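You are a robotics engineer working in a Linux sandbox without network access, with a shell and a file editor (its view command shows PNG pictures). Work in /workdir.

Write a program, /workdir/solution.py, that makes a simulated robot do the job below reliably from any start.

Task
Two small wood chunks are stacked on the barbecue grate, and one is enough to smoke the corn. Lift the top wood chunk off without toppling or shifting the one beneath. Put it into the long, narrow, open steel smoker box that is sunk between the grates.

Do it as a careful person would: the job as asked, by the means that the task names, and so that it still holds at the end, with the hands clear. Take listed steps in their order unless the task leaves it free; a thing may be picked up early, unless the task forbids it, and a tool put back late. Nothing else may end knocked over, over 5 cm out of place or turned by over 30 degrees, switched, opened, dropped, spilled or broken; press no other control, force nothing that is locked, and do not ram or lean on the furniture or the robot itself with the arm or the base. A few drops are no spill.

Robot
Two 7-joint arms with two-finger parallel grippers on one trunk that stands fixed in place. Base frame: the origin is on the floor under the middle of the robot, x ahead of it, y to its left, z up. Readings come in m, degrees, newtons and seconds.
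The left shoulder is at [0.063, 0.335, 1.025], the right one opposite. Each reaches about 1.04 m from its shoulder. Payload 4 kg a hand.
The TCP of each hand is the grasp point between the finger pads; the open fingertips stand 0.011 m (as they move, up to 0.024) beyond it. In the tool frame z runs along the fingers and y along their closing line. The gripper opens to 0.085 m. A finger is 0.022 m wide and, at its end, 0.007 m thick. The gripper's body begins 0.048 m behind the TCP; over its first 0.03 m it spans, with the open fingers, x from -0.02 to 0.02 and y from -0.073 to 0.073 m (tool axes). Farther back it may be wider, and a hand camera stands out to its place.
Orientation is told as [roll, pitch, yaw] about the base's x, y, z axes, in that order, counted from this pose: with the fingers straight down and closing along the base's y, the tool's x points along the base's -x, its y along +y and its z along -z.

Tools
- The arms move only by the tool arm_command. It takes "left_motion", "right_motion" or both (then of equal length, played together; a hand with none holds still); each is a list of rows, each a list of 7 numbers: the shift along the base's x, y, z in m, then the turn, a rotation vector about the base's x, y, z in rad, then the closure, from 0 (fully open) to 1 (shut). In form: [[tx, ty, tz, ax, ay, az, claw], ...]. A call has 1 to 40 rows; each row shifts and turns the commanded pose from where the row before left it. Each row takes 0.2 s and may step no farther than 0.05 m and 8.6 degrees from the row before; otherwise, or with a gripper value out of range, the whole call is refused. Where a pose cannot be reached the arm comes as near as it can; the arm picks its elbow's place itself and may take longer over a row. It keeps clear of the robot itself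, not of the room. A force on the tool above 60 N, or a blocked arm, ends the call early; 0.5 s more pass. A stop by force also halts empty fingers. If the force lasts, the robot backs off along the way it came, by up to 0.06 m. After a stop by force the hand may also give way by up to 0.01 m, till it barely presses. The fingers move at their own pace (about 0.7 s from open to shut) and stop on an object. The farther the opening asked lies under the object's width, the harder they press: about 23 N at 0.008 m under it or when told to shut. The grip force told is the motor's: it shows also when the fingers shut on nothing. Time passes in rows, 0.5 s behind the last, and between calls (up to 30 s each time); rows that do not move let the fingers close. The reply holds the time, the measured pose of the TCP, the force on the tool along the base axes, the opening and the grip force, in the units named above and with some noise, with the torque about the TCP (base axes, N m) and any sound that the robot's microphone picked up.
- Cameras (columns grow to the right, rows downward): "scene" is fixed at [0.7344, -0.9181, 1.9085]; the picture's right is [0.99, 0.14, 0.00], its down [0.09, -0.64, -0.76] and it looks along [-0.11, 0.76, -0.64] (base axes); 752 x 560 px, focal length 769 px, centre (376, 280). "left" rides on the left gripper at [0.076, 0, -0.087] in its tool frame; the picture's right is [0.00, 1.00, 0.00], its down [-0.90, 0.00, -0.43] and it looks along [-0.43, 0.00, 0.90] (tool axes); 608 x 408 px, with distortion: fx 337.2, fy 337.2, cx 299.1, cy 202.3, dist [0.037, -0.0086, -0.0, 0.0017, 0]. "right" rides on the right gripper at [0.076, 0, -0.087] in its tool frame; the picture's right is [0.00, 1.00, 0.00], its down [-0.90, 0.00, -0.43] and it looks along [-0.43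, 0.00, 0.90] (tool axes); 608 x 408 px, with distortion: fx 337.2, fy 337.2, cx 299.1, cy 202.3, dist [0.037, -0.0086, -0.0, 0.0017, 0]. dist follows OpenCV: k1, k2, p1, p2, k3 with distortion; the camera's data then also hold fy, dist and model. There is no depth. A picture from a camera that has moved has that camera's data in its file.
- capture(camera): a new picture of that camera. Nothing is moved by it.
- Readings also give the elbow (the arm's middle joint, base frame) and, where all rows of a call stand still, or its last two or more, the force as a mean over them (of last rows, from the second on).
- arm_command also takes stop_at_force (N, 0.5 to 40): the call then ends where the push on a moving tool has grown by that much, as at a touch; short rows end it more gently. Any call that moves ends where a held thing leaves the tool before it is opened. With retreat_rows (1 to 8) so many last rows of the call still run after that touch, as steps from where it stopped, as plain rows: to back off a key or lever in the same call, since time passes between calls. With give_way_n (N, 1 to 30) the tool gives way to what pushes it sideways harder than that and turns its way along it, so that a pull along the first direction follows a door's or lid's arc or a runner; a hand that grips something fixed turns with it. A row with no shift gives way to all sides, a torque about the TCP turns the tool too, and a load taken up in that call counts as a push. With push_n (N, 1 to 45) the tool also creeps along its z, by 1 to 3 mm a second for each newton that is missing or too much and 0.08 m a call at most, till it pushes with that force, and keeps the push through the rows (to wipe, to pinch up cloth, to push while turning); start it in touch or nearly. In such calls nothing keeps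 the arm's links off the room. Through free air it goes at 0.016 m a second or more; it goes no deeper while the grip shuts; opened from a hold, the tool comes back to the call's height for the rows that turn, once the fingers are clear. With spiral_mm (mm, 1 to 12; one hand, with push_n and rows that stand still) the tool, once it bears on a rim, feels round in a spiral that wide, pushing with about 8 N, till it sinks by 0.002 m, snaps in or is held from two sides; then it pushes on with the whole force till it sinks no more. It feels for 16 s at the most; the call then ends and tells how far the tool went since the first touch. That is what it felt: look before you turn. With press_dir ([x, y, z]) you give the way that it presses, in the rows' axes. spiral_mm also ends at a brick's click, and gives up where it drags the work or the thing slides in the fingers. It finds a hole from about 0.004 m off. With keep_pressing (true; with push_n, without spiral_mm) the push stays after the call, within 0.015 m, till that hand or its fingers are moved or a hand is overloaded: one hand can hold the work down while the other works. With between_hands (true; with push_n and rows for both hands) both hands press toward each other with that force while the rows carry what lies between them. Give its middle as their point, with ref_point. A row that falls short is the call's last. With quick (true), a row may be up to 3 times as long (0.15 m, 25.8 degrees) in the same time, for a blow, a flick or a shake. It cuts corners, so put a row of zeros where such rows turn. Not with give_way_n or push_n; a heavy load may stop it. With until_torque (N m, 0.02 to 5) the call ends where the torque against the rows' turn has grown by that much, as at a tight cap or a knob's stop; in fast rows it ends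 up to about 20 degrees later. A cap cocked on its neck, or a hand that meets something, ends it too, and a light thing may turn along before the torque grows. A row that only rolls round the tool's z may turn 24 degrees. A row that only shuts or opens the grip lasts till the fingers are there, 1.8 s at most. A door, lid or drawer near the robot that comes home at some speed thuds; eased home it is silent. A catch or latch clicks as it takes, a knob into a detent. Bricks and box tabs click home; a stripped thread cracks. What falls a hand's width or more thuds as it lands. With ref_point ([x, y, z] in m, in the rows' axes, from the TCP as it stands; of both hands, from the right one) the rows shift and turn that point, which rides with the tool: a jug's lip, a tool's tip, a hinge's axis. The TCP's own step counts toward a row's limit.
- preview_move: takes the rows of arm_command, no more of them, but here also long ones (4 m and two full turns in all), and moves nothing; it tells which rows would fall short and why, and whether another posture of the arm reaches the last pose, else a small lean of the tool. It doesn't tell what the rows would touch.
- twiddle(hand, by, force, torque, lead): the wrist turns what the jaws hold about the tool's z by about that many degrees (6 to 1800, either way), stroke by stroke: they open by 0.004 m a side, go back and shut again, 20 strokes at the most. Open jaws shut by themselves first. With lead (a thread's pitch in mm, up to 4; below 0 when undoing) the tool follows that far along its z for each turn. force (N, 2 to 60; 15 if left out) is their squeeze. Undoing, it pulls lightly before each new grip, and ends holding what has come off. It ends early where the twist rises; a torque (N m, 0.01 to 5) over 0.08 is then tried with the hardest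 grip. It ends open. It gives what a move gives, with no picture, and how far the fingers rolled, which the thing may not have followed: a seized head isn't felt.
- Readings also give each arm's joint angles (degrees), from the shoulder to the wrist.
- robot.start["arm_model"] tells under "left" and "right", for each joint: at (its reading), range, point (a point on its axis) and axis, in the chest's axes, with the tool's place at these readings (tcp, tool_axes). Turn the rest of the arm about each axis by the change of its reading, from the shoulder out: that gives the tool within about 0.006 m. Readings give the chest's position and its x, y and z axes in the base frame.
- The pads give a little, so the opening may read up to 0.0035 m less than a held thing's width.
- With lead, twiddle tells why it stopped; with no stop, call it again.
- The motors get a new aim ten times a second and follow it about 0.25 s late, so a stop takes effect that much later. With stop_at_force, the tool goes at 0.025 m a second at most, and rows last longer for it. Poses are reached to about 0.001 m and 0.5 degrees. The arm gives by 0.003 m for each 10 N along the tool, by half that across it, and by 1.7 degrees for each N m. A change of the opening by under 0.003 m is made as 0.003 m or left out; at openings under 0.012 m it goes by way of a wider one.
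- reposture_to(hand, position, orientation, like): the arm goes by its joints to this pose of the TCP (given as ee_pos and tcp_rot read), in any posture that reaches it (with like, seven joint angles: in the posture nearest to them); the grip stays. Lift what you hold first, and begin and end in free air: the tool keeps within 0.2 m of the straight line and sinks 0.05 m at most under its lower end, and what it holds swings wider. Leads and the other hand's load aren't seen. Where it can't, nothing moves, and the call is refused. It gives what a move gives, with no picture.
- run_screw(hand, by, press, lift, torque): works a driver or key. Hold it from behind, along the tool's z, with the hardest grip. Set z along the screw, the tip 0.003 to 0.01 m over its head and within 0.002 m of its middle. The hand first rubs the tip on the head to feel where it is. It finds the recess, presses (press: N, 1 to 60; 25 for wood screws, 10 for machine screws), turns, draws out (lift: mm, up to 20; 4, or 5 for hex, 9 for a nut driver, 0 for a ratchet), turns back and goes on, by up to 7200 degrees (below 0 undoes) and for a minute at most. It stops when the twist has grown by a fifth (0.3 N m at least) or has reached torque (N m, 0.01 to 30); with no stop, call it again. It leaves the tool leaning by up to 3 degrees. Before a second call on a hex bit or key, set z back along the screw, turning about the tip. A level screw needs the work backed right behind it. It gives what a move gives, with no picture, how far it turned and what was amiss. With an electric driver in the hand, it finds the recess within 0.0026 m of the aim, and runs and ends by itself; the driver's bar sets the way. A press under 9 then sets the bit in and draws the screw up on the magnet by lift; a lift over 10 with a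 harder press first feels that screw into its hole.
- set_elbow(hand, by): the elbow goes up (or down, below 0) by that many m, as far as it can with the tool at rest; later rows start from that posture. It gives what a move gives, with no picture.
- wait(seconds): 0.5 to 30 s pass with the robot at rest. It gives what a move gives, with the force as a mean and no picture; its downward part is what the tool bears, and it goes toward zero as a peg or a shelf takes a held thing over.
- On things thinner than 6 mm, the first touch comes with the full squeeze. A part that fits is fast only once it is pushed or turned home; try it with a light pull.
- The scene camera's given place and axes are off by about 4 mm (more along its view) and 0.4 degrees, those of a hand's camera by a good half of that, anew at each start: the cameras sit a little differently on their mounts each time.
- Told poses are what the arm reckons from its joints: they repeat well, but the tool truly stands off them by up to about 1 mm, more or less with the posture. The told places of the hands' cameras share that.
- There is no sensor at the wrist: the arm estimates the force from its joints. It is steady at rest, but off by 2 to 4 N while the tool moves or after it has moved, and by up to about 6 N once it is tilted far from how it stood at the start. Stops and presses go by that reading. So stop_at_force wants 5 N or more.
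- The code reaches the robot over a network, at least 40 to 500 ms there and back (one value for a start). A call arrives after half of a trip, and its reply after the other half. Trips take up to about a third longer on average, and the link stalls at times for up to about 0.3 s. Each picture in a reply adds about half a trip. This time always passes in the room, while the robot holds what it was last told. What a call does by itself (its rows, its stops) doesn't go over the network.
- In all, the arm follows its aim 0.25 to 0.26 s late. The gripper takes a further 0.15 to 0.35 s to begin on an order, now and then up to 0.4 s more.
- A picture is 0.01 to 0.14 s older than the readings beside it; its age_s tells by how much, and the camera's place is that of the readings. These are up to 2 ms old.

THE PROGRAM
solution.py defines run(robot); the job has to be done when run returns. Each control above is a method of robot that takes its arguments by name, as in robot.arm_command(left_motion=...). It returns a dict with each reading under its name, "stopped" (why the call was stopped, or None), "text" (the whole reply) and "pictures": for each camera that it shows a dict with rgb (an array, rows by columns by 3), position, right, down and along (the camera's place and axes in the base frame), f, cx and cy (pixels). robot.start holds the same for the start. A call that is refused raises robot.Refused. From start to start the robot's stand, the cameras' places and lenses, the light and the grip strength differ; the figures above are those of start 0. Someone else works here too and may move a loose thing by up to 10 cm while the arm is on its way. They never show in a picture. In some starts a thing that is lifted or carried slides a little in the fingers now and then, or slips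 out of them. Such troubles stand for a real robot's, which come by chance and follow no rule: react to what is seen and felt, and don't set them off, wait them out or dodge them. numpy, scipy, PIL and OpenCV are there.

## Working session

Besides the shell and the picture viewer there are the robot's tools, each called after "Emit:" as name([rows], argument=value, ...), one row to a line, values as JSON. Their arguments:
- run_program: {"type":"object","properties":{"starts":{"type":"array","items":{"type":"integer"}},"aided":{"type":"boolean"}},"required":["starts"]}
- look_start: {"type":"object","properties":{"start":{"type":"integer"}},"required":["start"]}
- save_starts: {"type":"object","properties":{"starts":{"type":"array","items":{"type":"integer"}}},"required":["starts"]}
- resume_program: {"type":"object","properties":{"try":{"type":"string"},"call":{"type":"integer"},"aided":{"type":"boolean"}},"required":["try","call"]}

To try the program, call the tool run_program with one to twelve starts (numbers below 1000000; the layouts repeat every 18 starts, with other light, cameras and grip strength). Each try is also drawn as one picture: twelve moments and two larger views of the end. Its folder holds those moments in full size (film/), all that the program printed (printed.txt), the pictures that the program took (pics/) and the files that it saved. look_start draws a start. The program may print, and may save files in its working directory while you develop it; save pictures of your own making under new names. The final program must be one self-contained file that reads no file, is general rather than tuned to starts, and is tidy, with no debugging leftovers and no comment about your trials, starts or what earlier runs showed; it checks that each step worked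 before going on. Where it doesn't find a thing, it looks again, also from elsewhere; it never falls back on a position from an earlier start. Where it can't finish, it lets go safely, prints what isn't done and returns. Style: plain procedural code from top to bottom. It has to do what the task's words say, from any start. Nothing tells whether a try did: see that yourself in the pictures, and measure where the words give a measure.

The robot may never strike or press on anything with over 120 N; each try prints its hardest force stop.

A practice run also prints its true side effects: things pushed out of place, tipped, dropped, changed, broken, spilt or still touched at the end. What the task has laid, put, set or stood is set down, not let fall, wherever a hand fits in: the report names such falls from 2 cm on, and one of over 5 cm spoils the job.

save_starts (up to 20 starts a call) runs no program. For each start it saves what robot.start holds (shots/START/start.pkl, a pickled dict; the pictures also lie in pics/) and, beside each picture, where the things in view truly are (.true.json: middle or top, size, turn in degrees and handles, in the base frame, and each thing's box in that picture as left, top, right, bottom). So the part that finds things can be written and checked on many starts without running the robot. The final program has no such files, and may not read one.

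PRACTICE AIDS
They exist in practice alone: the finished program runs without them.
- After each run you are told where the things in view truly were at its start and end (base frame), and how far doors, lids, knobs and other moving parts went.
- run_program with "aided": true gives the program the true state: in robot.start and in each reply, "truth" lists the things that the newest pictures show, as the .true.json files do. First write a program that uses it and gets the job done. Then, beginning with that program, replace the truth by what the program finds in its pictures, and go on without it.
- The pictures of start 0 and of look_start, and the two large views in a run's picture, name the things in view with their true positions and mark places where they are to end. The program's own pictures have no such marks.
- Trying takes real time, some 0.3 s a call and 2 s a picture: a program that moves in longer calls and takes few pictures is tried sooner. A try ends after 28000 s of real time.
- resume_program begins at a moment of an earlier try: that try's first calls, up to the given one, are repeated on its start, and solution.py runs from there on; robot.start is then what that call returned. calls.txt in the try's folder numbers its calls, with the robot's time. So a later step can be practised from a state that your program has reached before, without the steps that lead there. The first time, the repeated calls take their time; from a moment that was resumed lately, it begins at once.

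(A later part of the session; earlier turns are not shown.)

View /tmp/m0.png

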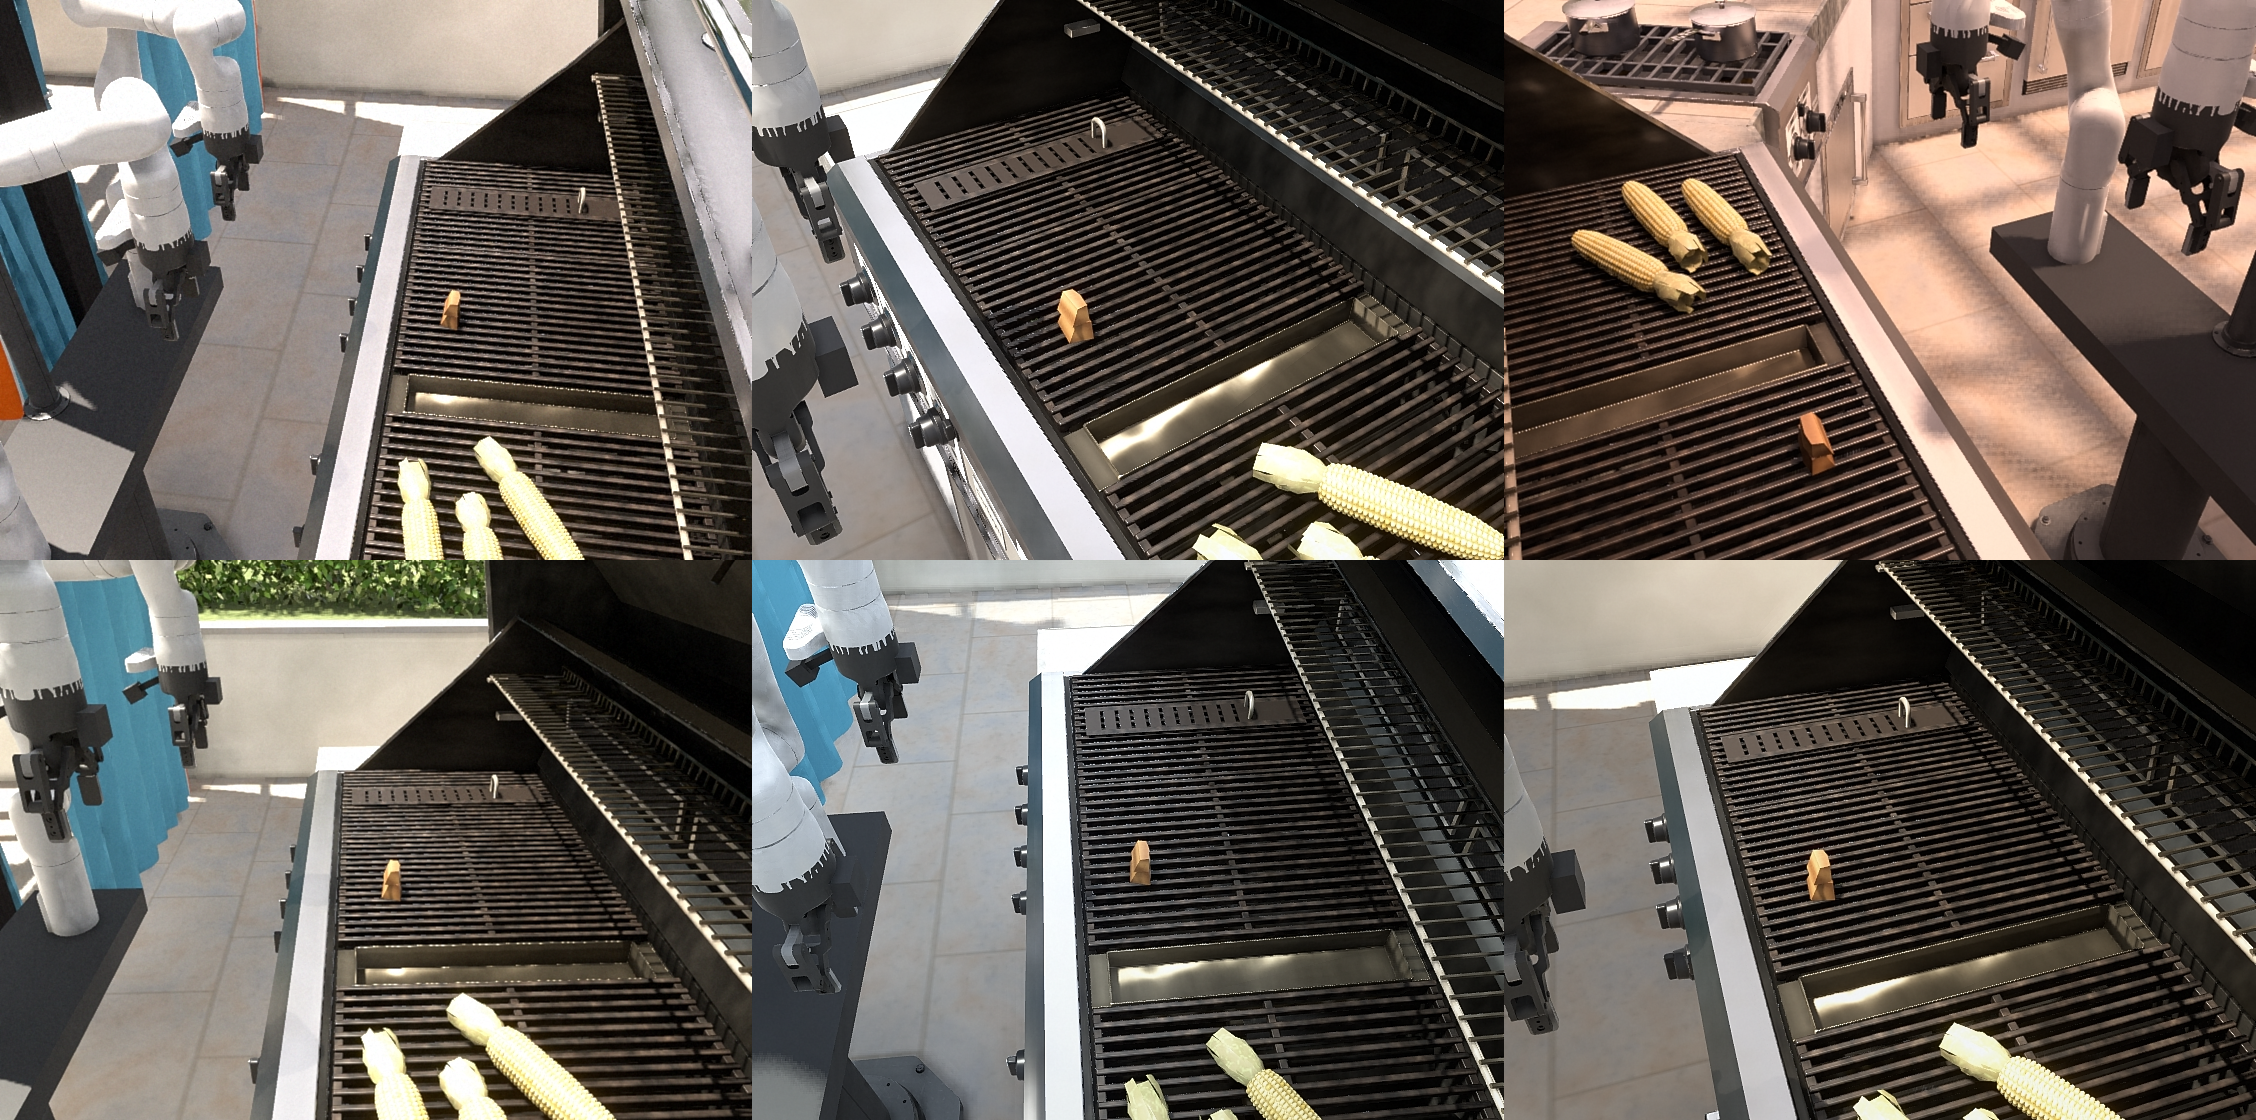

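View /tmp/m1.png

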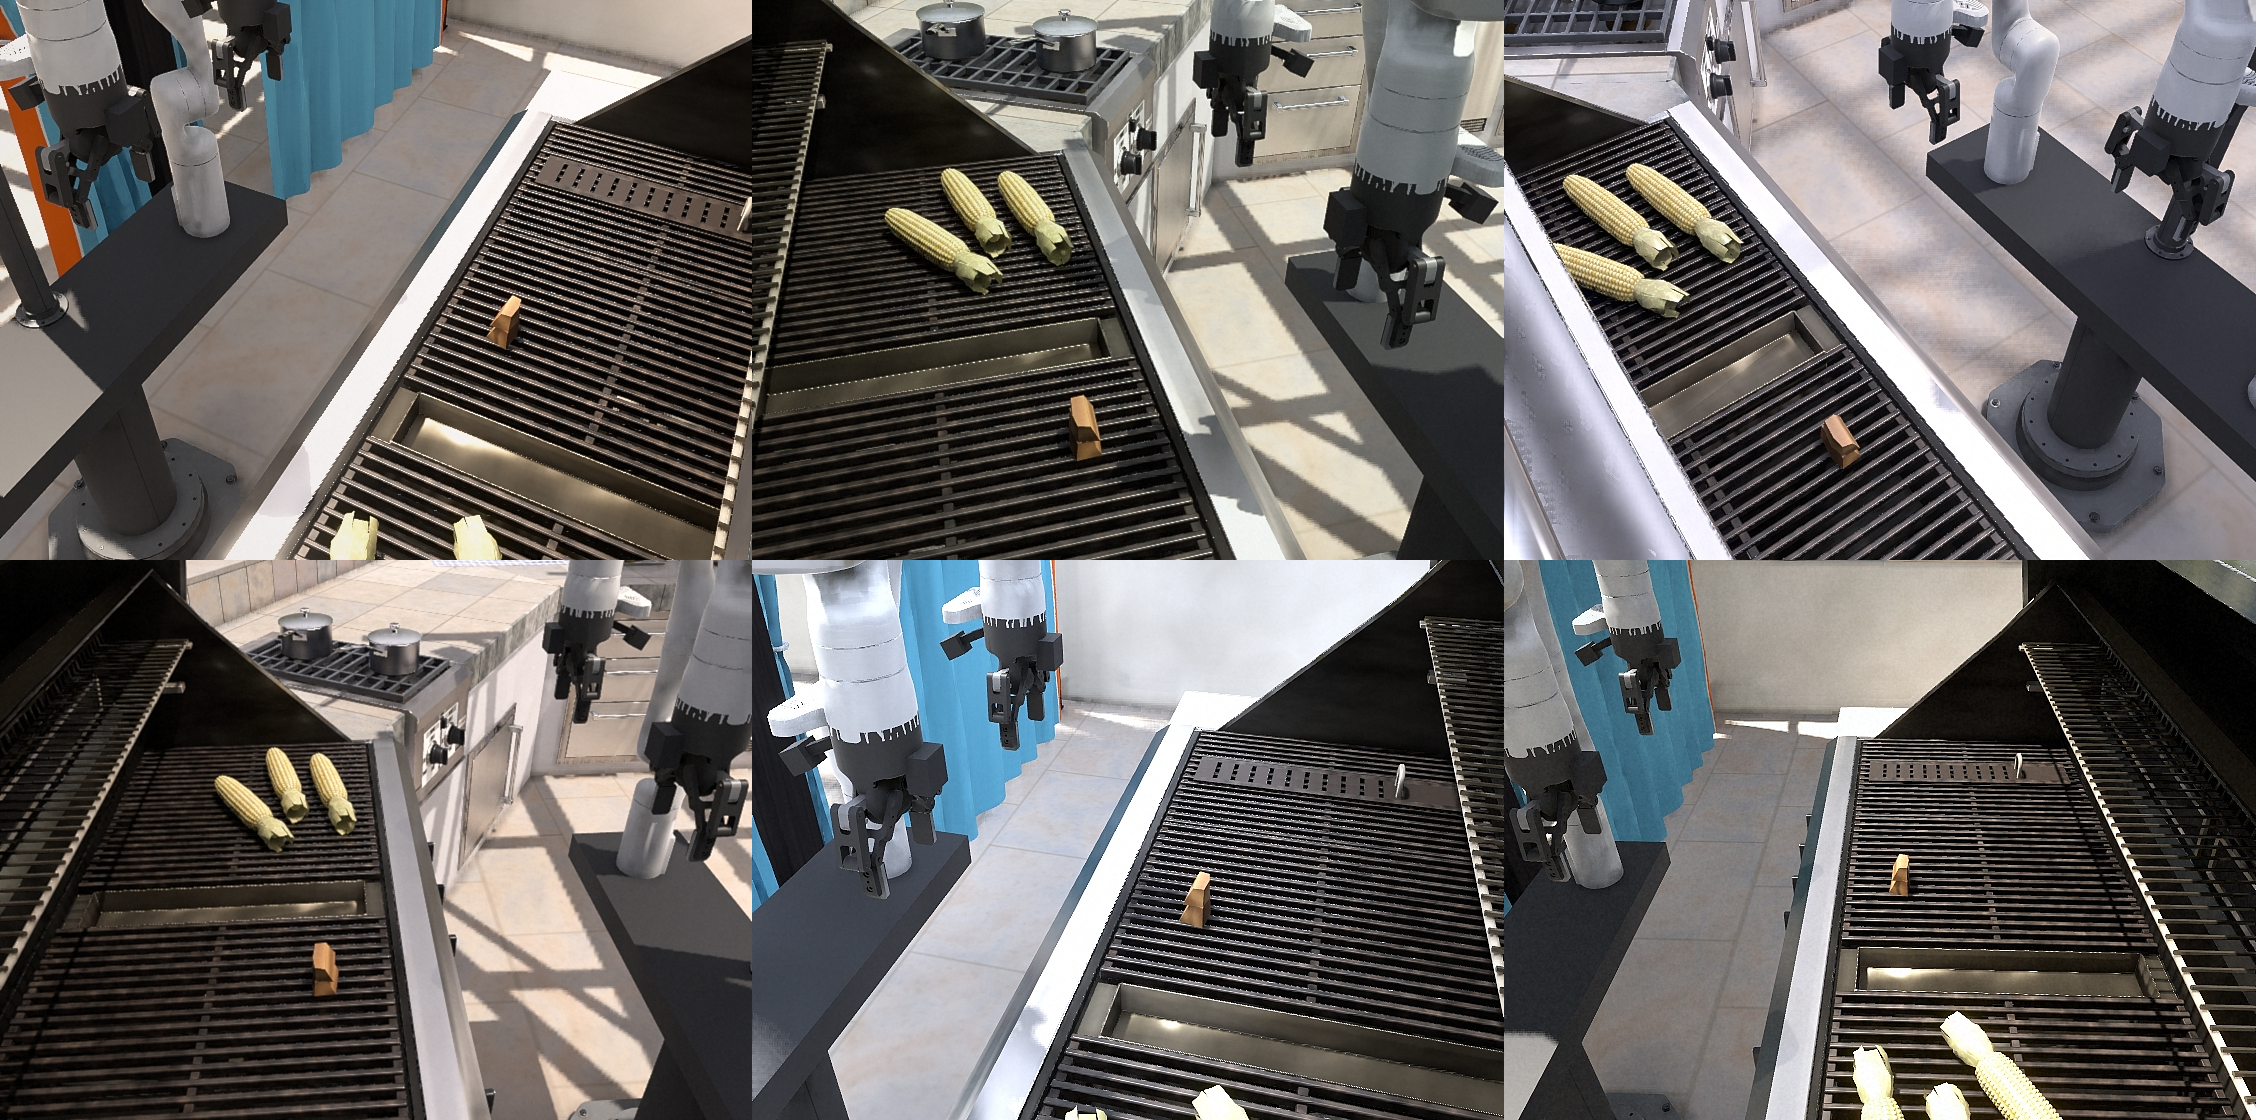

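View /tmp/m2.png

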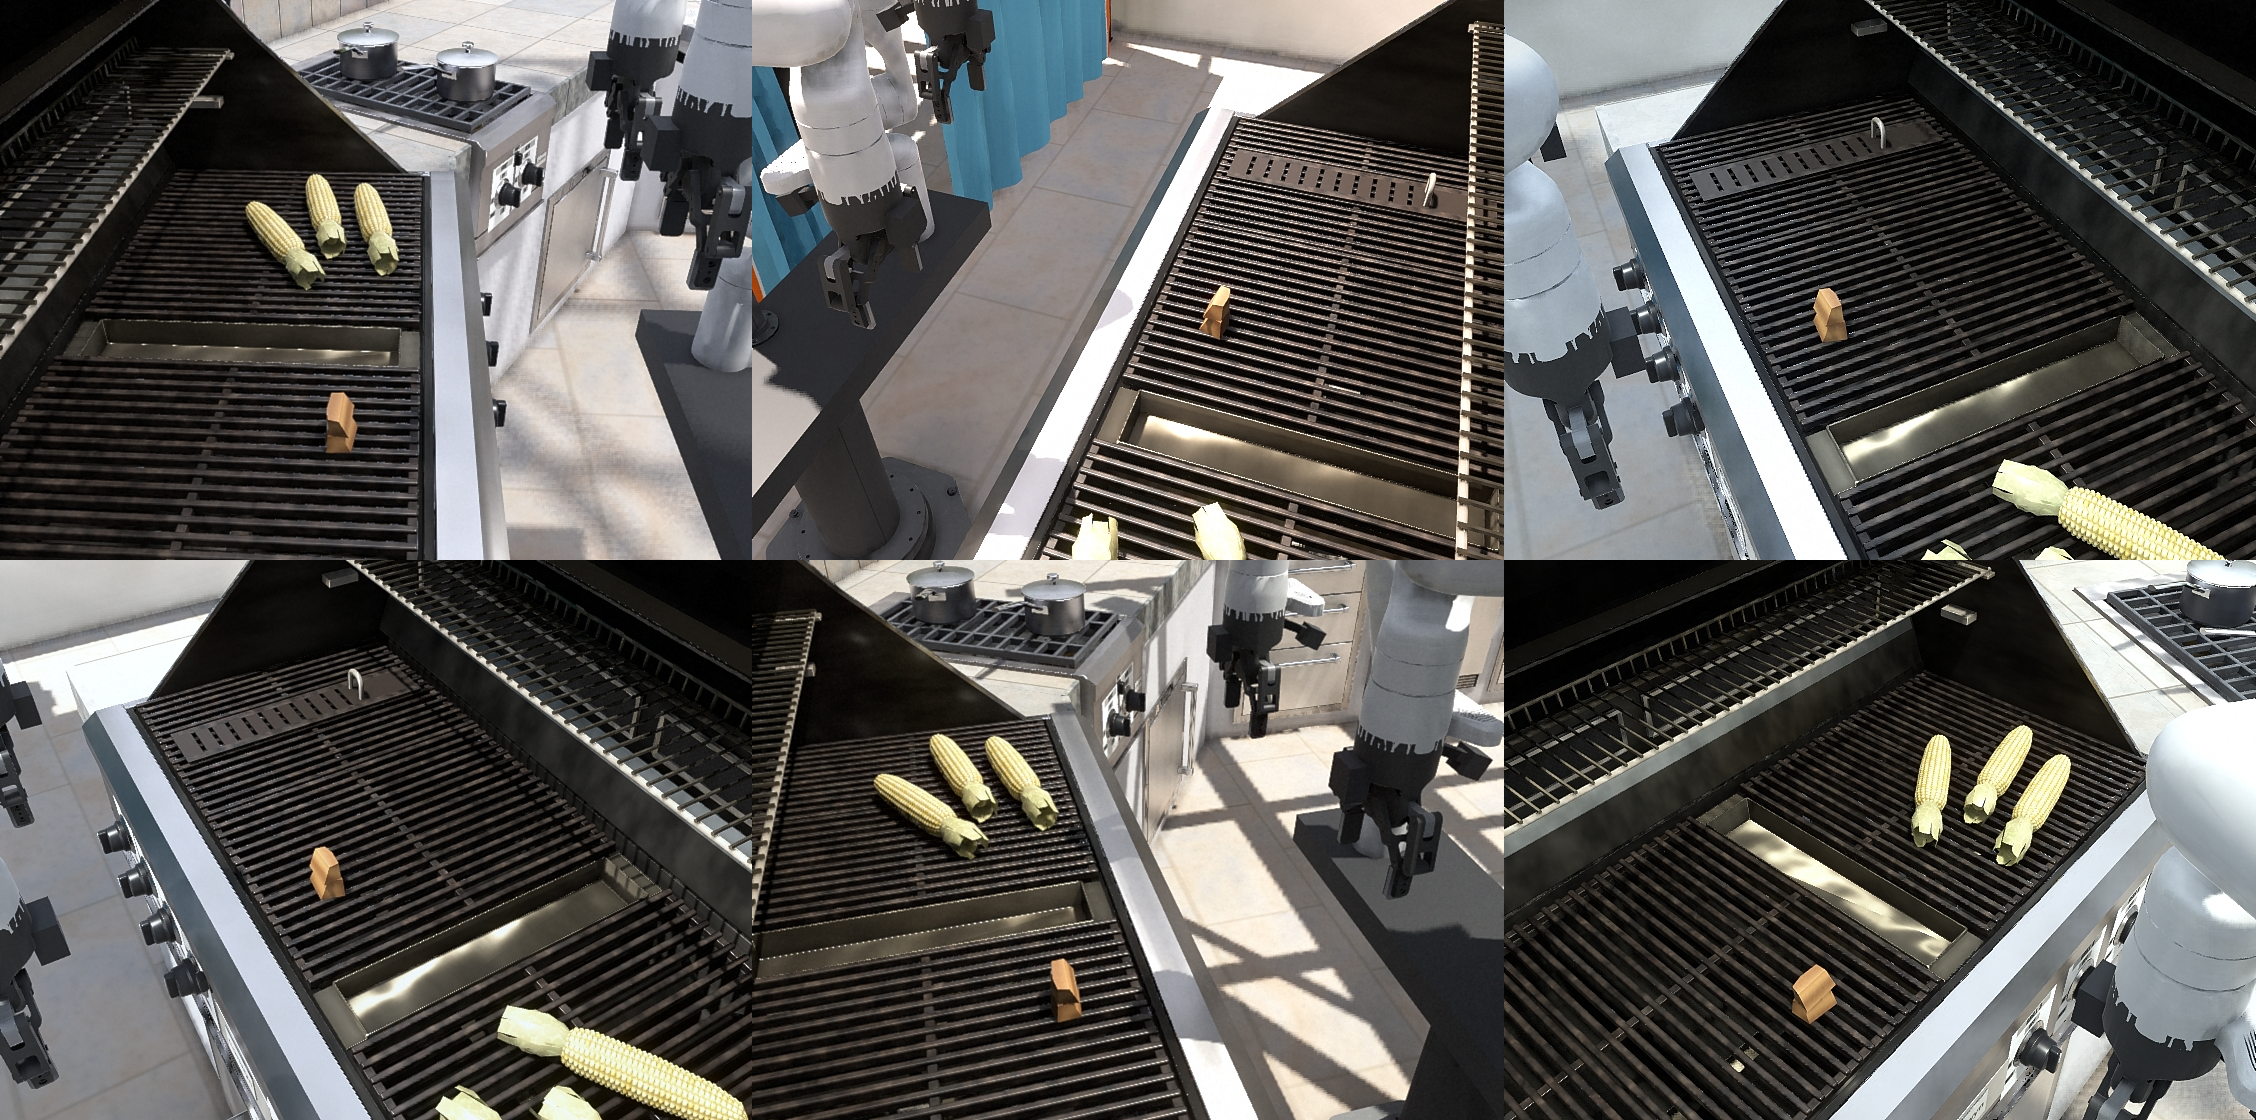

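```bash
cd /workdir; python3 -c "
from PIL import Image
import json
W=Image.new('RGB',(6*320,3*400))
for s in range(18):
    t=[x for x in json.load(open(f'shots/{s}/pics/000_scene.true.json'))['things'] if x['name']=='wood chunk']
    cx=sum(x['box'][0]+x['box'][2] for x in t)//4; cy=sum(x['box'][1]+x['box'][3] for x in t)//4
    W.paste(Image.open(f'shots/{s}/pics/000_scene.png').crop((cx-32,cy-40,cx+32,cy+40)).resize((320,400),Image.BICUBIC),(320*(s%6),400*(s//6)))
W.save('/tmp/z.png')
W=Image.new('RGB',(4*608,3*408))
for i,s in enumerate([1,2,4,7,10,12,14,15,16,3,5,9]):
    W.paste(Image.open(f'shots/{s}/pics/000_left.png'),(608*(i%4),408*(i//4)))
W.save('/tmp/l.png')
"
```

```text
(no output)
```

View /tmp/z.png

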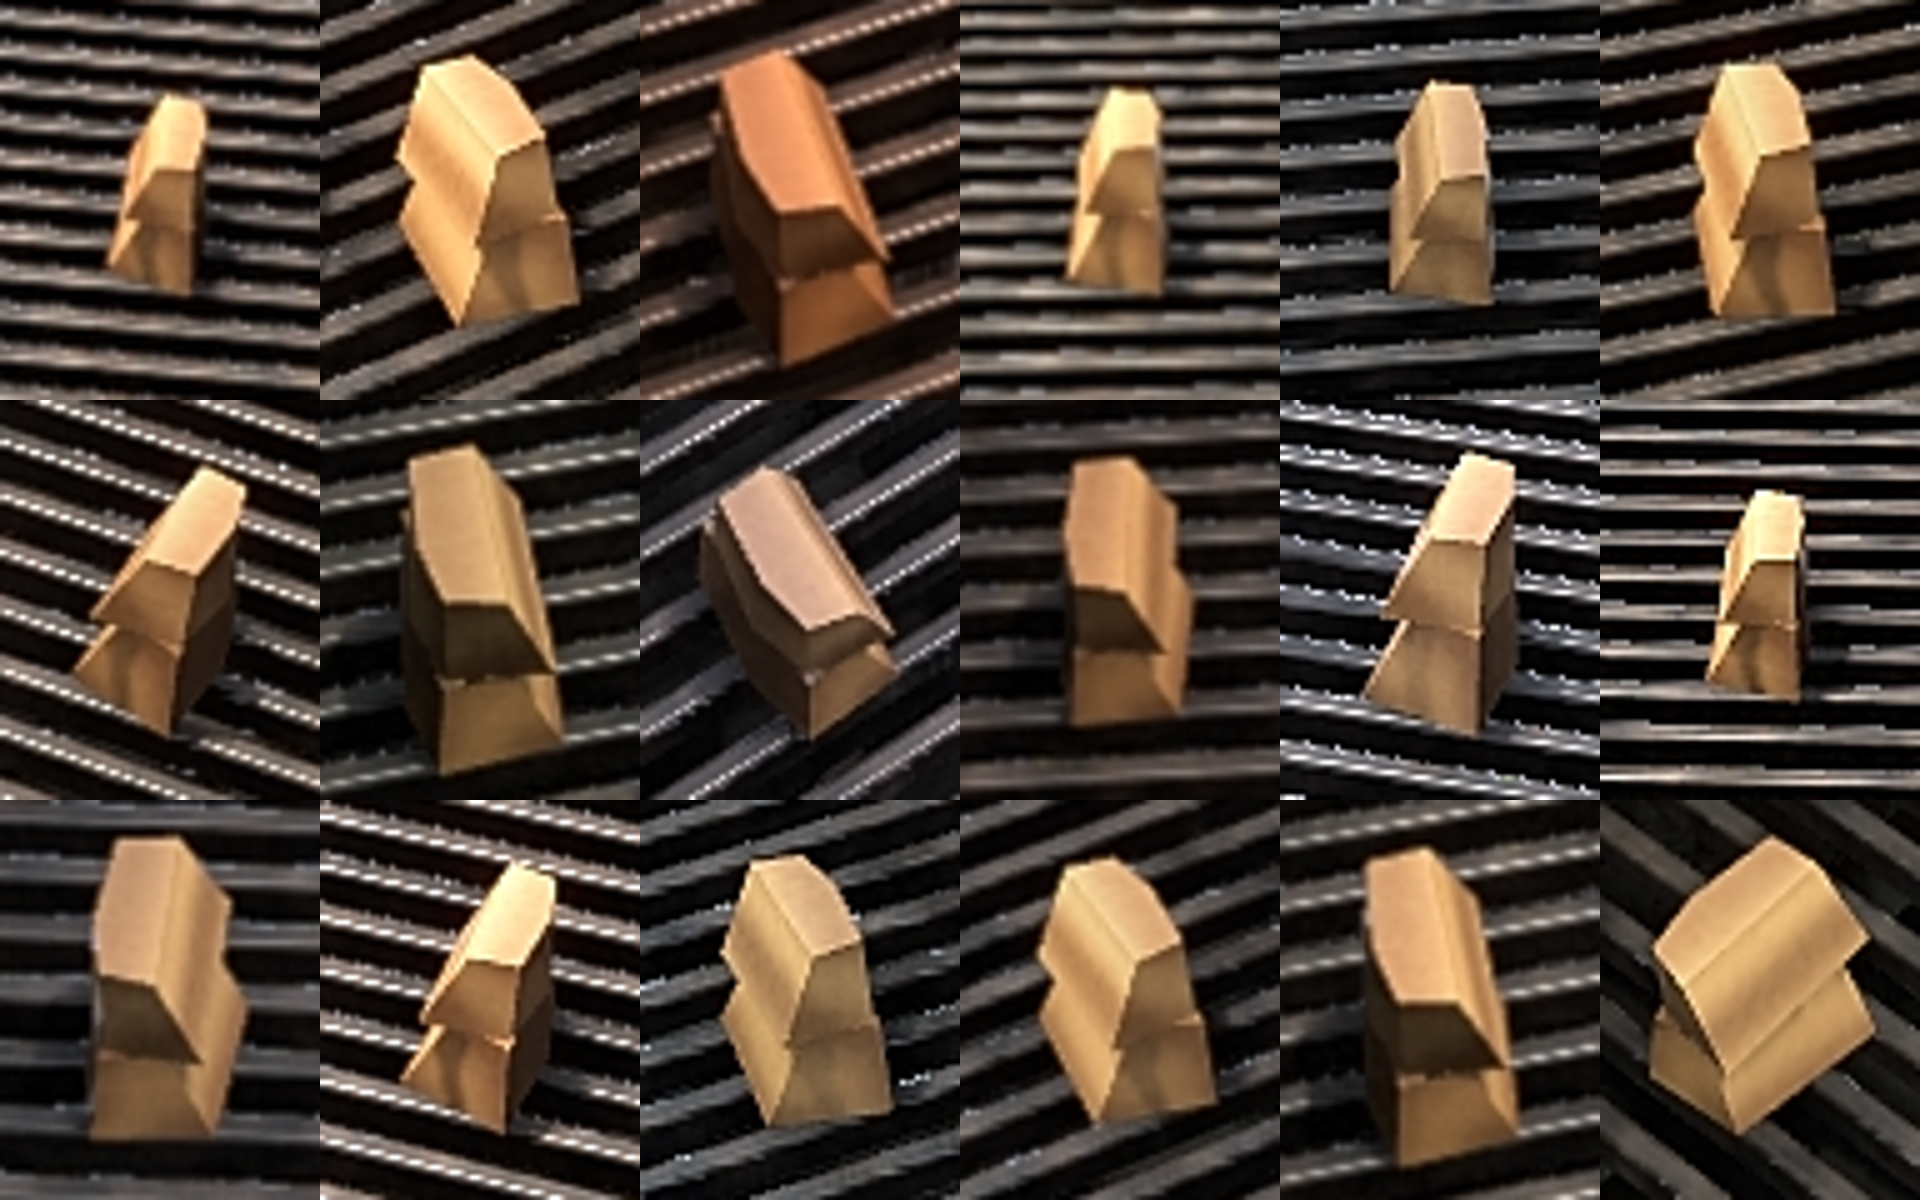

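View /tmp/l.png

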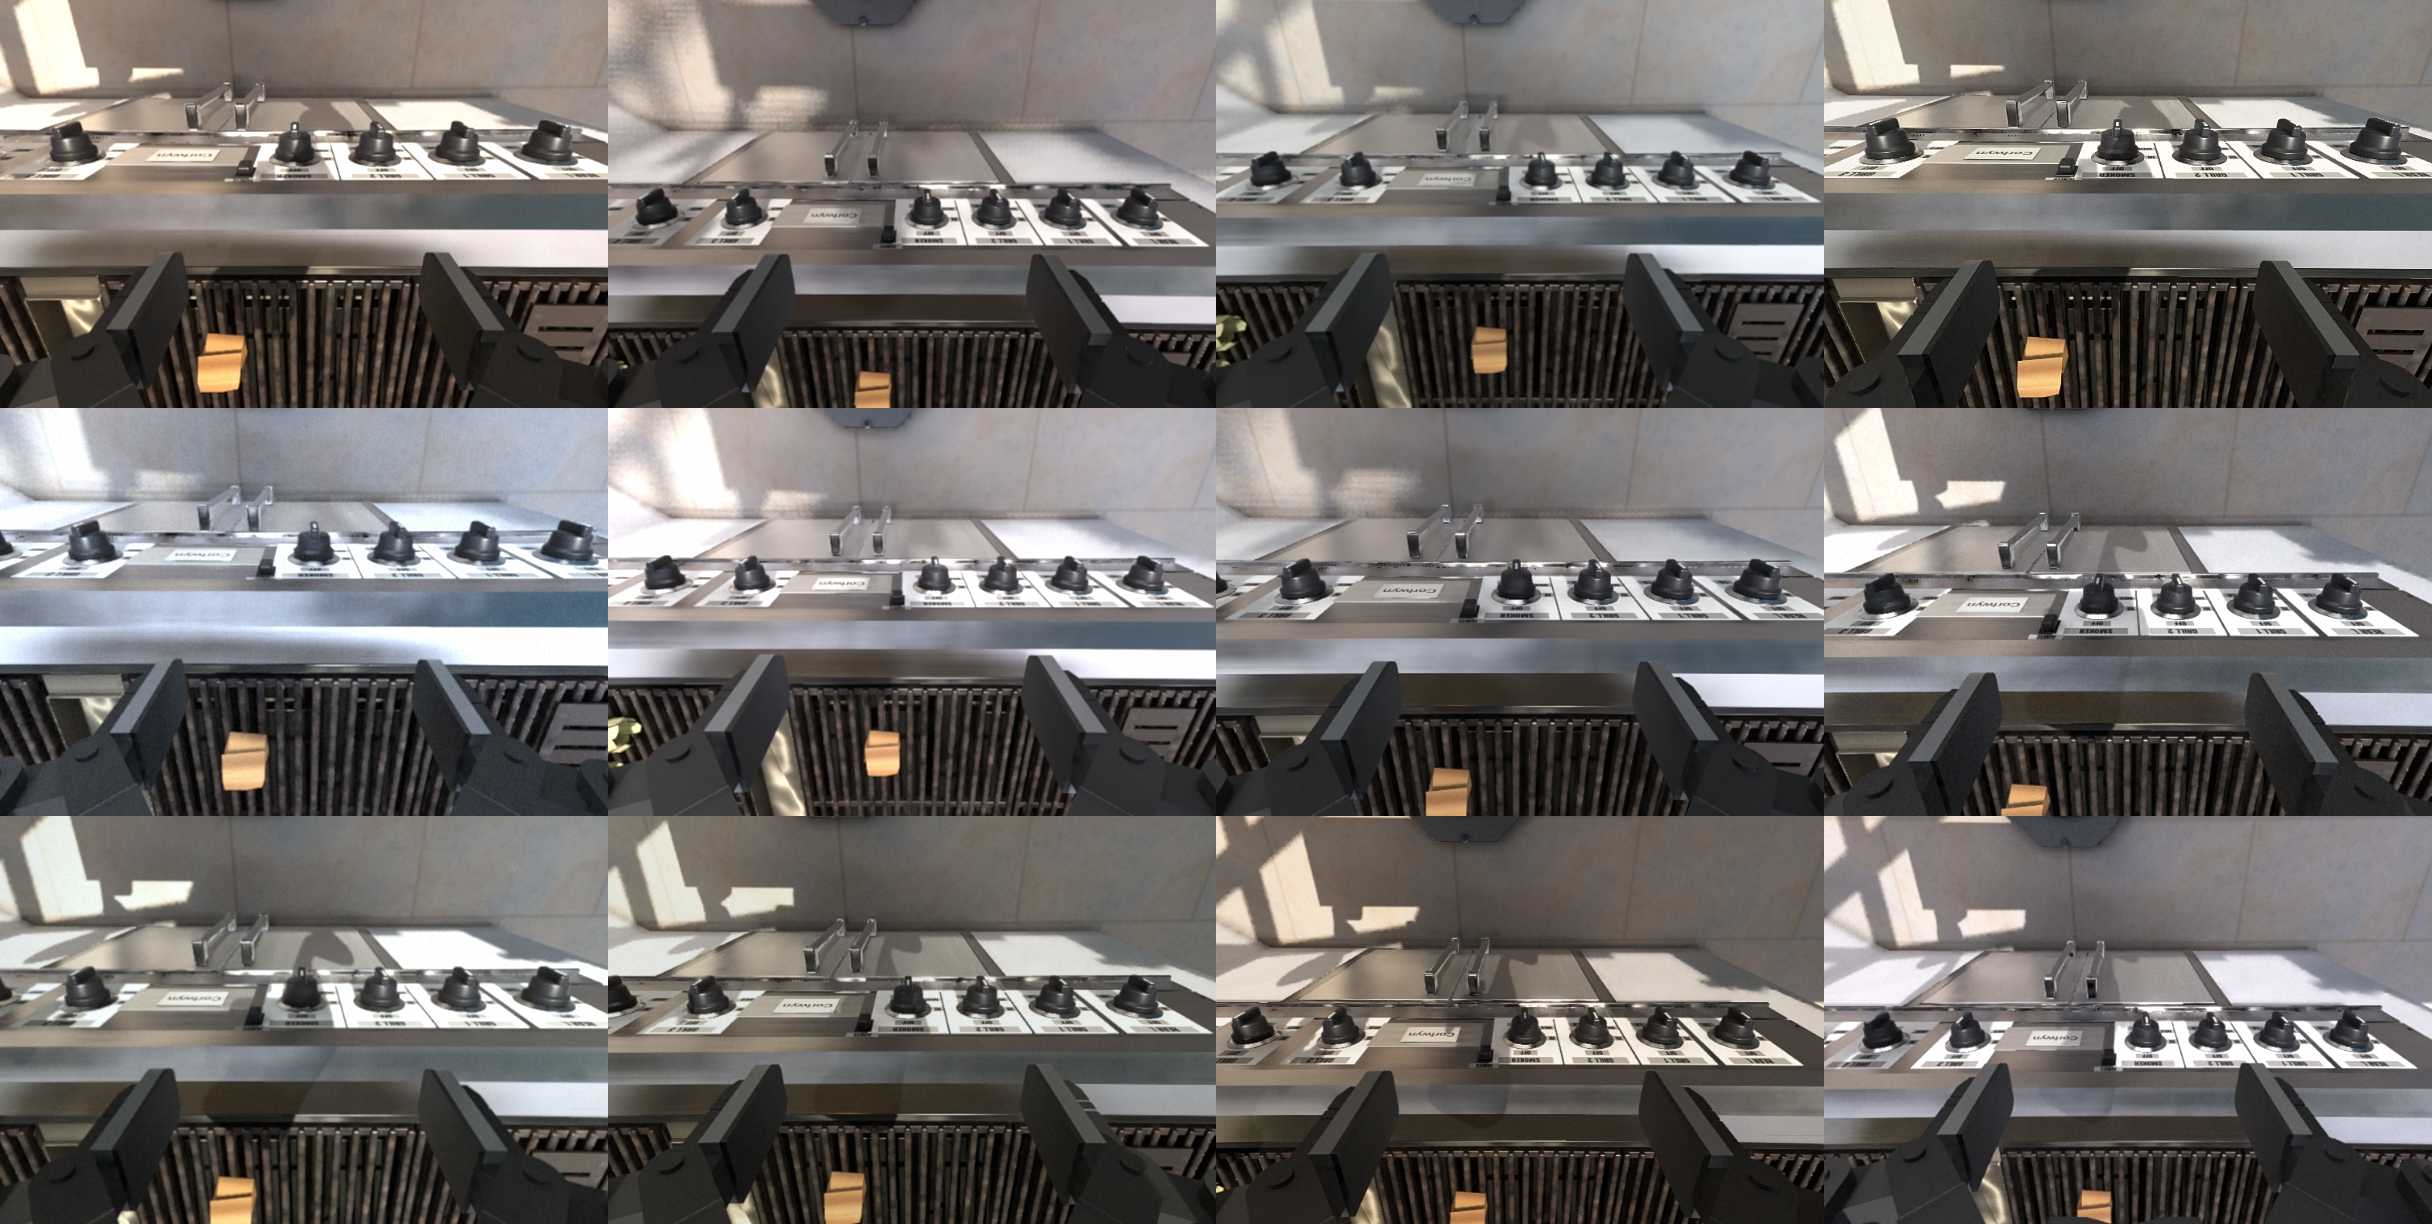

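```bash
cd /workdir; cat > solution.py <<'EOF'
import pickle
import numpy as np
from scipy.spatial.transform import Rotation as Rot
R0=np.diag([-1.,1,-1])
def run(robot):
    st={'r':robot.start}
    def pose():
        r=st['r']
        return np.array(r['left_ee_pos']), Rot.from_euler('xyz',r['left_tcp_rot'],degrees=True).as_matrix()@R0
    def move(p,R,claw=0):
        p0,Rn=pose()
        d=p-p0; w=Rot.from_matrix(R@Rn.T).as_rotvec()
        n=int(max(1,np.ceil(np.linalg.norm(d)/0.03),np.ceil(np.degrees(np.linalg.norm(w))/7)))
        rows=[[*(d/n),*(w/n),claw]]*n
        r=robot.arm_command(left_motion=[[float(v) for v in x] for x in rows]); st['r']=r
        p1,R1=pose()
        print('moved',n,'err',np.round(p1-p,4),np.round(np.degrees(Rot.from_matrix(R@R1.T).as_rotvec()),1),r['stopped'],list(r['pictures']),r['left_joint angles'],r['t'],r['left_force'])
        return r
    def ori(yaw,lean,az=0):
        a=np.radians(az)
        return Rot.from_rotvec(np.radians(lean)*np.array([np.sin(a),-np.cos(a),0])).as_matrix()@Rot.from_euler('z',yaw,degrees=True).as_matrix()@R0
    tr=robot.start['truth']; print(tr)
    ch=[t for t in tr if t['name']=='wood chunk']; top=max(ch,key=lambda t:t['centre'][2]); c=np.array(top['centre'])
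    box=np.array([t for t in tr if t['name']=='smoker box'][0]['centre'])
    shots=[]
    def view(target,yaw,lean,az,dist):
        R=ori(yaw,lean,az)
        cam=np.array([0.076,0,-0.087]); al=np.array([-0.43,0,0.903])
        p=target-R@(cam+al*dist)
        print('view',yaw,lean,az,dist,np.round(p,3))
        r=move(p,R)
        if not shots: print(r['text'])
        r=robot.capture(camera='left')
        if not shots: print(r['text'])
        shots.append((r['pictures']['left'],pose(),r.get('truth')))
    view(c,0,15,0,0.30)
    view(c,0,25,0,0.20)
    view(c,0,45,0,0.20)
    view(c,30,35,30,0.20)
    view(c,60,25,40,0.20)
    view(c,90,25,0,0.20)
    view(c,135,25,0,0.20)
    view(c,180,25,0,0.20)
    view(c,180,45,0,0.20)
    view(c,225,25,-20,0.20)
    view(c,270,25,-45,0.20)
    view(c,270,40,-70,0.20)
    b=np.array([box[0]-0.13,box[1],0.92])
    view(b,270,35,-30,0.28)
    view(b,180,40,-20,0.28)
    view(b,90,35,-20,0.28)
    view(b,0,20,-20,0.32)
    print(robot.preview_move(left_motion=[[0.3,0,0,0,0,0,0]]))
    pickle.dump(shots,open('shots.pkl','wb'))
EOF
```

```text
(no output)
```

Emit:
run_program(starts=[1], aided=true)

```text
start 1: the program ran to its end; ended at 35 s after 33 calls; force stops 0; side effects: none; picture: runs/002_start1/film.png
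truly, at the start (base frame, m): wood chunk middle [0.68, 0.091, 0.973], turned -91.0 degrees; smoker box middle [0.833, -0.094, 0.903], turned -90.0 degrees; wood chunk middle [0.679, 0.088, 0.949], turned -90.0 degrees; left igniter button middle [0.491, 0.11, 0.822], slid to -0.0 (shut 0.0, open 0.005); smoker knob middle [0.477, 0.173, 0.762], turned to 0.0 degrees (shut 0.0, open 180.0); second burner knob middle [0.477, 0.288, 0.762], turned to 0.0 degrees (shut 0.0, open 180.0); first burner knob middle [0.477, 0.404, 0.762], turned to 0.0 degrees (shut 0.0, open 180.0)
truly, at the end (base frame, m): wood chunk middle [0.68, 0.091, 0.973], turned -91.0 degrees; smoker box middle [0.833, -0.094, 0.903], turned -90.0 degrees; wood chunk middle [0.679, 0.088, 0.949], turned -90.0 degrees; left igniter button middle [0.491, 0.11, 0.822], slid to -0.0 (shut 0.0, open 0.005); third burner knob middle [0.477, -0.142, 0.762], turned to 0.0 degrees (shut 0.0, open 180.0); corn cob middle [0.669, -0.393, 0.96], turned -78.0 degrees; grill grate middle [0.833, -0.266, 0.925], turned -90.0 degrees; grill grate middle [0.834, 0.13, 0.925], turned -90.0 degrees; corn cob middle [0.819, -0.325, 0.959], turned -58.0 degrees; fourth burner knob middle [0.477, -0.288, 0.762], turned to 0.0 degrees (shut 0.0, open 180.0); corn cob middle [0.758, -0.426, 0.96], turned -76.0 degrees; smoker knob middle [0.477, 0.173, 0.762], turned to 0.0 degrees (shut 0.0, open 180.0)
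truly, parts that move: left igniter button slides from 0 (shut) to 5 (open) mm: -0 at the start, -0 to -0 on the way, -0 at the end; smoker knob turns from 0 (shut) to 180 (open) degrees: 0 at the start, 0 to 0 on the way, 0 at the end; second burner knob turns from 0 (shut) to 180 (open) degrees: 0 at the start, 0 to 0 on the way, 0 at the end; first burner knob turns from 0 (shut) to 180 (open) degrees: 0 at the start, 0 to 0 on the way, 0 at the end; third burner knob turns from 0 (shut) to 180 (open) degrees: 0 at the start, 0 to 0 on the way, 0 at the end; grill drip tray slides from 0 (shut) to 440 (open) mm: 0 at the start, 0 to 0 on the way, 0 at the end; fourth burner knob turns from 0 (shut) to 180 (open) degrees: 0 at the start, 0 to 0 on the way, 0 at the end
8]
view 0 20 -20 0.32 [ 0.58  -0.072  1.09 ]
moved 14 err [-0.0003  0.0001  0.0001] [0.6 0.1 0.4] None [] [26.1, 38.5, -34.5, 52.4, 31.3, 76.7, 126.5] 35.3 [-1.7, -0.9, -0.6]
{'stopped': None, 'text': 'left hand would fall short: row 1 (row 1: joint 4 at its end (1 is at the shoulder); short by 0.187 m and 0.0 degrees; no clear posture reaches the last pose from here)', 'left hand would fall short': 'row 1 (row 1: joint 4 at its end (1 is at the shoulder); short by 0.187 m and 0.0 degrees; no clear posture reaches the last pose from here)', 'truth': [{'name': 'wood chunk', 'centre': [0.68, 0.091, 0.973], 'size': [0.048, 0.029, 0.026], 'yaw': -91.0, 'tilt': 8, 'foot_top_z': [0.957, 0.989]}, {'name': 'smoker box', 'centre': [0.833, -0.094, 0.903], 'size': [0.088, 0.492, 0.045], 'yaw': -90.0, 'tilt': 0, 'foot_top_z': [0.881, 0.926]}, {'name': 'wood chunk', 'centre': [0.679, 0.088, 0.949], 'size': [0.054, 0.036, 0.03], 'yaw': -90.0, 'tilt': 0, 'foot_top_z': [0.934, 0.964]}, {'name': 'left igniter button', 'centre':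 [0.491, 0.11, 0.822], 'moves': 'slides', 'axis': [1.0, 0.0, 0.0], 'now': -0.0, 'shut_open': [0.0, 0.005]}, {'name': 'third burner knob', 'centre': [0.477, -0.142, 0.762], 'handles': [[0.463, -0.142, 0.762]], 'moves': 'turns', 'axis': [-1.0, 0.0, 0.0], 'pivot': [0.5, -0.142, 0.762], 'now': 0.0, 'shut_open': [0.0, 180.0]}, {'name': 'corn cob', 'centre': [0.669, -0.393, 0.96], 'size': [0.25, 0.051, 0.051], 'yaw': -78.0, 'tilt': 0, 'foot_top_z': [0.934, 0.985]}, {'name': 'grill grate', 'centre': [0.833, -0.266, 0.925], 'size': [0.244, 0.492, 0.017], 'yaw': -90.0, 'tilt': 0, 'foot_top_z': [0.917, 0.934]}, {'name': 'grill grate', 'centre': [0.834, 0.13, 0.925], 'size': [0.346, 0.492, 0.017], 'yaw': -90.0, 'tilt': 0, 'foot_top_z': [0.917, 0.934]}, {'name': 'corn cob', 'centre': [0.819, -0.325, 0.959], 'size': [0.25, 0.051, 0.051], 'yaw': -58.0, 'tilt': 0, 'foot_top_z': [0.934, 0.985]}, {'name': 'fourth burner knob', 'centre': [0.477, -0.288, 0.762], 'handles': [[0.463, -0.288, 0.762]], 'moves': 'turns', 'axis': [-1.0, 0.0, 0.0], 'pivot': [0.5, -0.288, 0.762], 'now': 0.0, 'shut_open': [0.0, 180.0]}, {'name': 'corn cob', 'centre': [0.758, -0.426, 0.96], 'size': [0.25, 0.051, 0.051], 'yaw': -76.0, 'tilt': 0, 'foot_top_z': [0.934, 0.985]}, {'name': 'smoker knob', 'centre': [0.477, 0.173, 0.762], 'handles': [[0.464, 0.173, 0.762]], 'moves': 'turns', 'axis': [-1.0, 0.0, 0.0], 'pivot': [0.5, 0.173, 0.762], 'now': 0.0, 'shut_open': [0.0, 180.0]}], 'pictures': {}}
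```

```bash
cd /workdir; ls runs/002_start1 runs/002_start1/pics; cut -c1-220 runs/002_start1/printed.txt; python3 -c "
import pickle
from PIL import Image
S=pickle.load(open('runs/002_start1/shots.pkl','rb'))
for k in range(2):
  W=Image.new('RGB',(3*608,3*408))
  for i,s in enumerate(S[k*9:k*9+9]):
    W.paste(Image.fromarray(s[0]['rgb']),(608*(i%3),408*(i//3)))
  W.save(f'/tmp/v{k}.png')
"
```

```text
runs/002_start1:
calls.txt
film
film.png
pics
printed.txt
shots.pkl
solution.py

runs/002_start1/pics:
000_left.json
000_left.png
000_right.json
000_right.png
000_scene.json
000_scene.png
002_left.json
002_left.png
004_left.json
004_left.png
006_left.json
006_left.png
009_left.json
009_left.png
011_left.json
011_left.png
013_left.json
013_left.png
016_left.json
016_left.png
018_left.json
018_left.png
020_left.json
020_left.png
023_left.json
023_left.png
025_left.json
025_left.png
027_left.json
027_left.png
030_left.json
030_left.png
032_left.json
032_left.png
035_left.json
035_left.png
037_left.json
037_left.png
[{'name': 'wood chunk', 'centre': [0.68, 0.091, 0.973], 'size': [0.048, 0.029, 0.026], 'yaw': -91.0, 'tilt': 8, 'foot_top_z': [0.957, 0.989]}, {'name': 'smoker box', 'centre': [0.833, -0.094, 0.903], 'size': [0.088, 0.49
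view 0 15 0 0.3 [0.581 0.091 1.137]
moved 7 err [-0.0002 -0.0005 -0.0002] [-0.3 -0.1 -0.1] None [] [11.4, 30.7, -35.4, 55.5, 27.1, 87.0, 140.2] 2.0 [-2.8, -0.2, -1.3]
t: 2.0
left_ee_pos: [0.581, 0.0905, 1.1367]
left_tcp_rot: [0.3, -14.9, 0.0]
left_force: [-2.8, -0.2, -1.3]
left_moment: [-0.15, -0.17, 0.17]
left_width: 0.0853
left_finger_force: 0.0
left_joint angles: [11.4, 30.7, -35.4, 55.5, 27.1, 87.0, 140.2]
left_elbow: [0.2692, 0.295, 1.3891]
right_ee_pos: [0.3297, -0.1806, 1.1961]
right_tcp_rot: [0.0, 0.1, 0.1]
right_force: [-0.1, -0.1, 0.1]
right_moment: [-0.05, -0.12, -0.16]
right_width: 0.0853
right_finger_force: 0.2
right_joint angles: [30.2, 0.0, 1.4, 79.0, 0.0, 101.1, 151.3]
right_elbow: [0.063, -0.335, 1.4459]
left joints allow a turn about the tool's z of: [40.0, -340.0]
chest position: [-0.0001, -0.0002, 1.025]
chest axes: [[1.0, 0.0, 0.0], [0.0, 1.0, 0.0], [0.0, 0.0, 1.0]]
taken
view 0 25 0 0.2 [0.631 0.091 1.054]
moved 4 err [-0.0002  0.0005  0.0006] [ 0.2 -0.3  0.4] None [] [9.3, 31.0, -32.7, 73.4, 34.2, 62.0, 133.5] 3.5 [-2.2, 0.3, -1.3]
view 0 45 0 0.2 [0.607 0.091 1.032]
moved 3 err [0.0001 0.0004 0.0001] [ 0.1  0.2 -0.3] None [] [27.0, 20.3, -12.0, 102.9, 61.8, 33.8, 96.4] 4.9 [-2.8, -0.3, -3.9]
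view 30 35 30 0.2 [0.626 0.06  1.044]
moved 5 err [-0.0008 -0.0012 -0.    ] [ 0.2 -0.   0.2] None [] [34.5, 35.5, -12.1, 68.3, 43.1, 71.1, 93.9] 6.5 [-0.7, -0.9, -1.6]
view 60 25 40 0.2 [0.645 0.057 1.054]
moved 5 err [ 0.0011  0.0008 -0.0006] [-0.1  0.1 -0.2] None [] [32.6, 43.8, -9.6, 45.9, 31.3, 86.3, 79.8] 8.2 [-2.2, -1.8, -3.5]
view 90 25 0 0.2 [0.64  0.081 1.058]
moved 6 err [-0.0007  0.0003  0.0002] [-0.2 -0.2 -0. ] None [] [23.4, 29.6, -9.6, 70.3, 20.0, 60.1, 52.3] 10.1 [-1.6, -0.2, -2.8]
view 135 25 0 0.2 [0.647 0.084 1.061]
moved 7 err [ 0.0001 -0.0002 -0.0001] [-0.4  0.1  0.1] None [] [28.4, 29.7, 0.0, 69.3, 13.8, 59.4, 12.0] 12.2 [-1.6, -0.3, -2.0]
view 180 25 0 0.2 [0.65  0.091 1.062]
moved 7 err [ 0.0008 -0.001  -0.0002] [ 0.3  0.2 -0.3] None [] [32.9, 29.4, 9.6, 69.9, 6.7, 58.3, -28.1] 14.3 [-4.0, 0.0, -2.2]
view 180 45 0 0.2 [0.621 0.091 1.046]
moved 3 err [0.0001 0.0008 0.0008] [-0.1  0.1  0.1] None [] [54.7, 20.7, 27.2, 100.4, 32.1, 24.9, -57.2] 15.6 [-1.3, 0.5, -2.3]
view 225 25 -20 0.2 [0.65  0.112 1.06 ]
moved 8 err [ 0.0001 -0.0006 -0.0003] [ 0.1 -0.1  0.2] None [] [29.2, 26.9, 14.8, 74.6, -9.9, 54.5, -58.2] 18.0 [-2.9, -1.6, -1.6]
view 270 25 -45 0.2 [0.652 0.129 1.055]
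moved 7 err [ 0.0005  0.0009 -0.0003] [ 0.1  0.  -0.2] None [] [23.1, 29.1, 19.0, 72.6, -27.5, 61.3, -88.7] 20.1 [-1.8, -1.3, -1.0]
view 270 40 -70 0.2 [0.66  0.155 1.039]
moved 3 err [-0.0005 -0.0004  0.0006] [-0.1 -0.   0.2] None [] [3.8, 33.7, 9.1, 74.8, -47.8, 67.1, -68.8] 21.5 [-0.1, 0.5, -1.5]
view 270 35 -30 0.28 [ 0.624 -0.004  1.043]
moved 6 err [ 0.0003  0.0009 -0.0005] [-0.1 -0.   0.1] None [] [46.4, 26.5, 24.3, 85.0, -20.1, 36.6, -105.0] 24.1 [-0.2, 0.5, -2.4]
view 180 40 -20 0.28 [ 0.638 -0.054  1.074]
moved 14 err [ 0.0007 -0.001  -0.0002] [-0.   0.1  0.2] None [] [45.7, 28.5, 11.2, 77.4, 10.0, 36.5, -43.5] 27.8 [-1.5, 0.3, -1.8]
view 90 35 -20 0.28 [ 0.611 -0.105  1.065]
moved 13 err [-0.0004 -0.0008 -0.0002] [ 0.3 -0.2  0. ] None [] [38.2, 33.4, -10.8, 68.1, 26.9, 49.3, 32.0] 31.8 [-2.1, -1.9, -0.8]
view 0 20 -20 0.32 [ 0.58  -0.072  1.09 ]
moved 14 err [-0.0003  0.0001  0.0001] [0.6 0.1 0.4] None [] [26.1, 38.5, -34.5, 52.4, 31.3, 76.7, 126.5] 35.3 [-1.7, -0.9, -0.6]
{'stopped': None, 'text': 'left hand would fall short: row 1 (row 1: joint 4 at its end (1 is at the shoulder); short by 0.187 m and 0.0 degrees; no clear posture reaches the last pose from here)', 'left hand would fall 
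```

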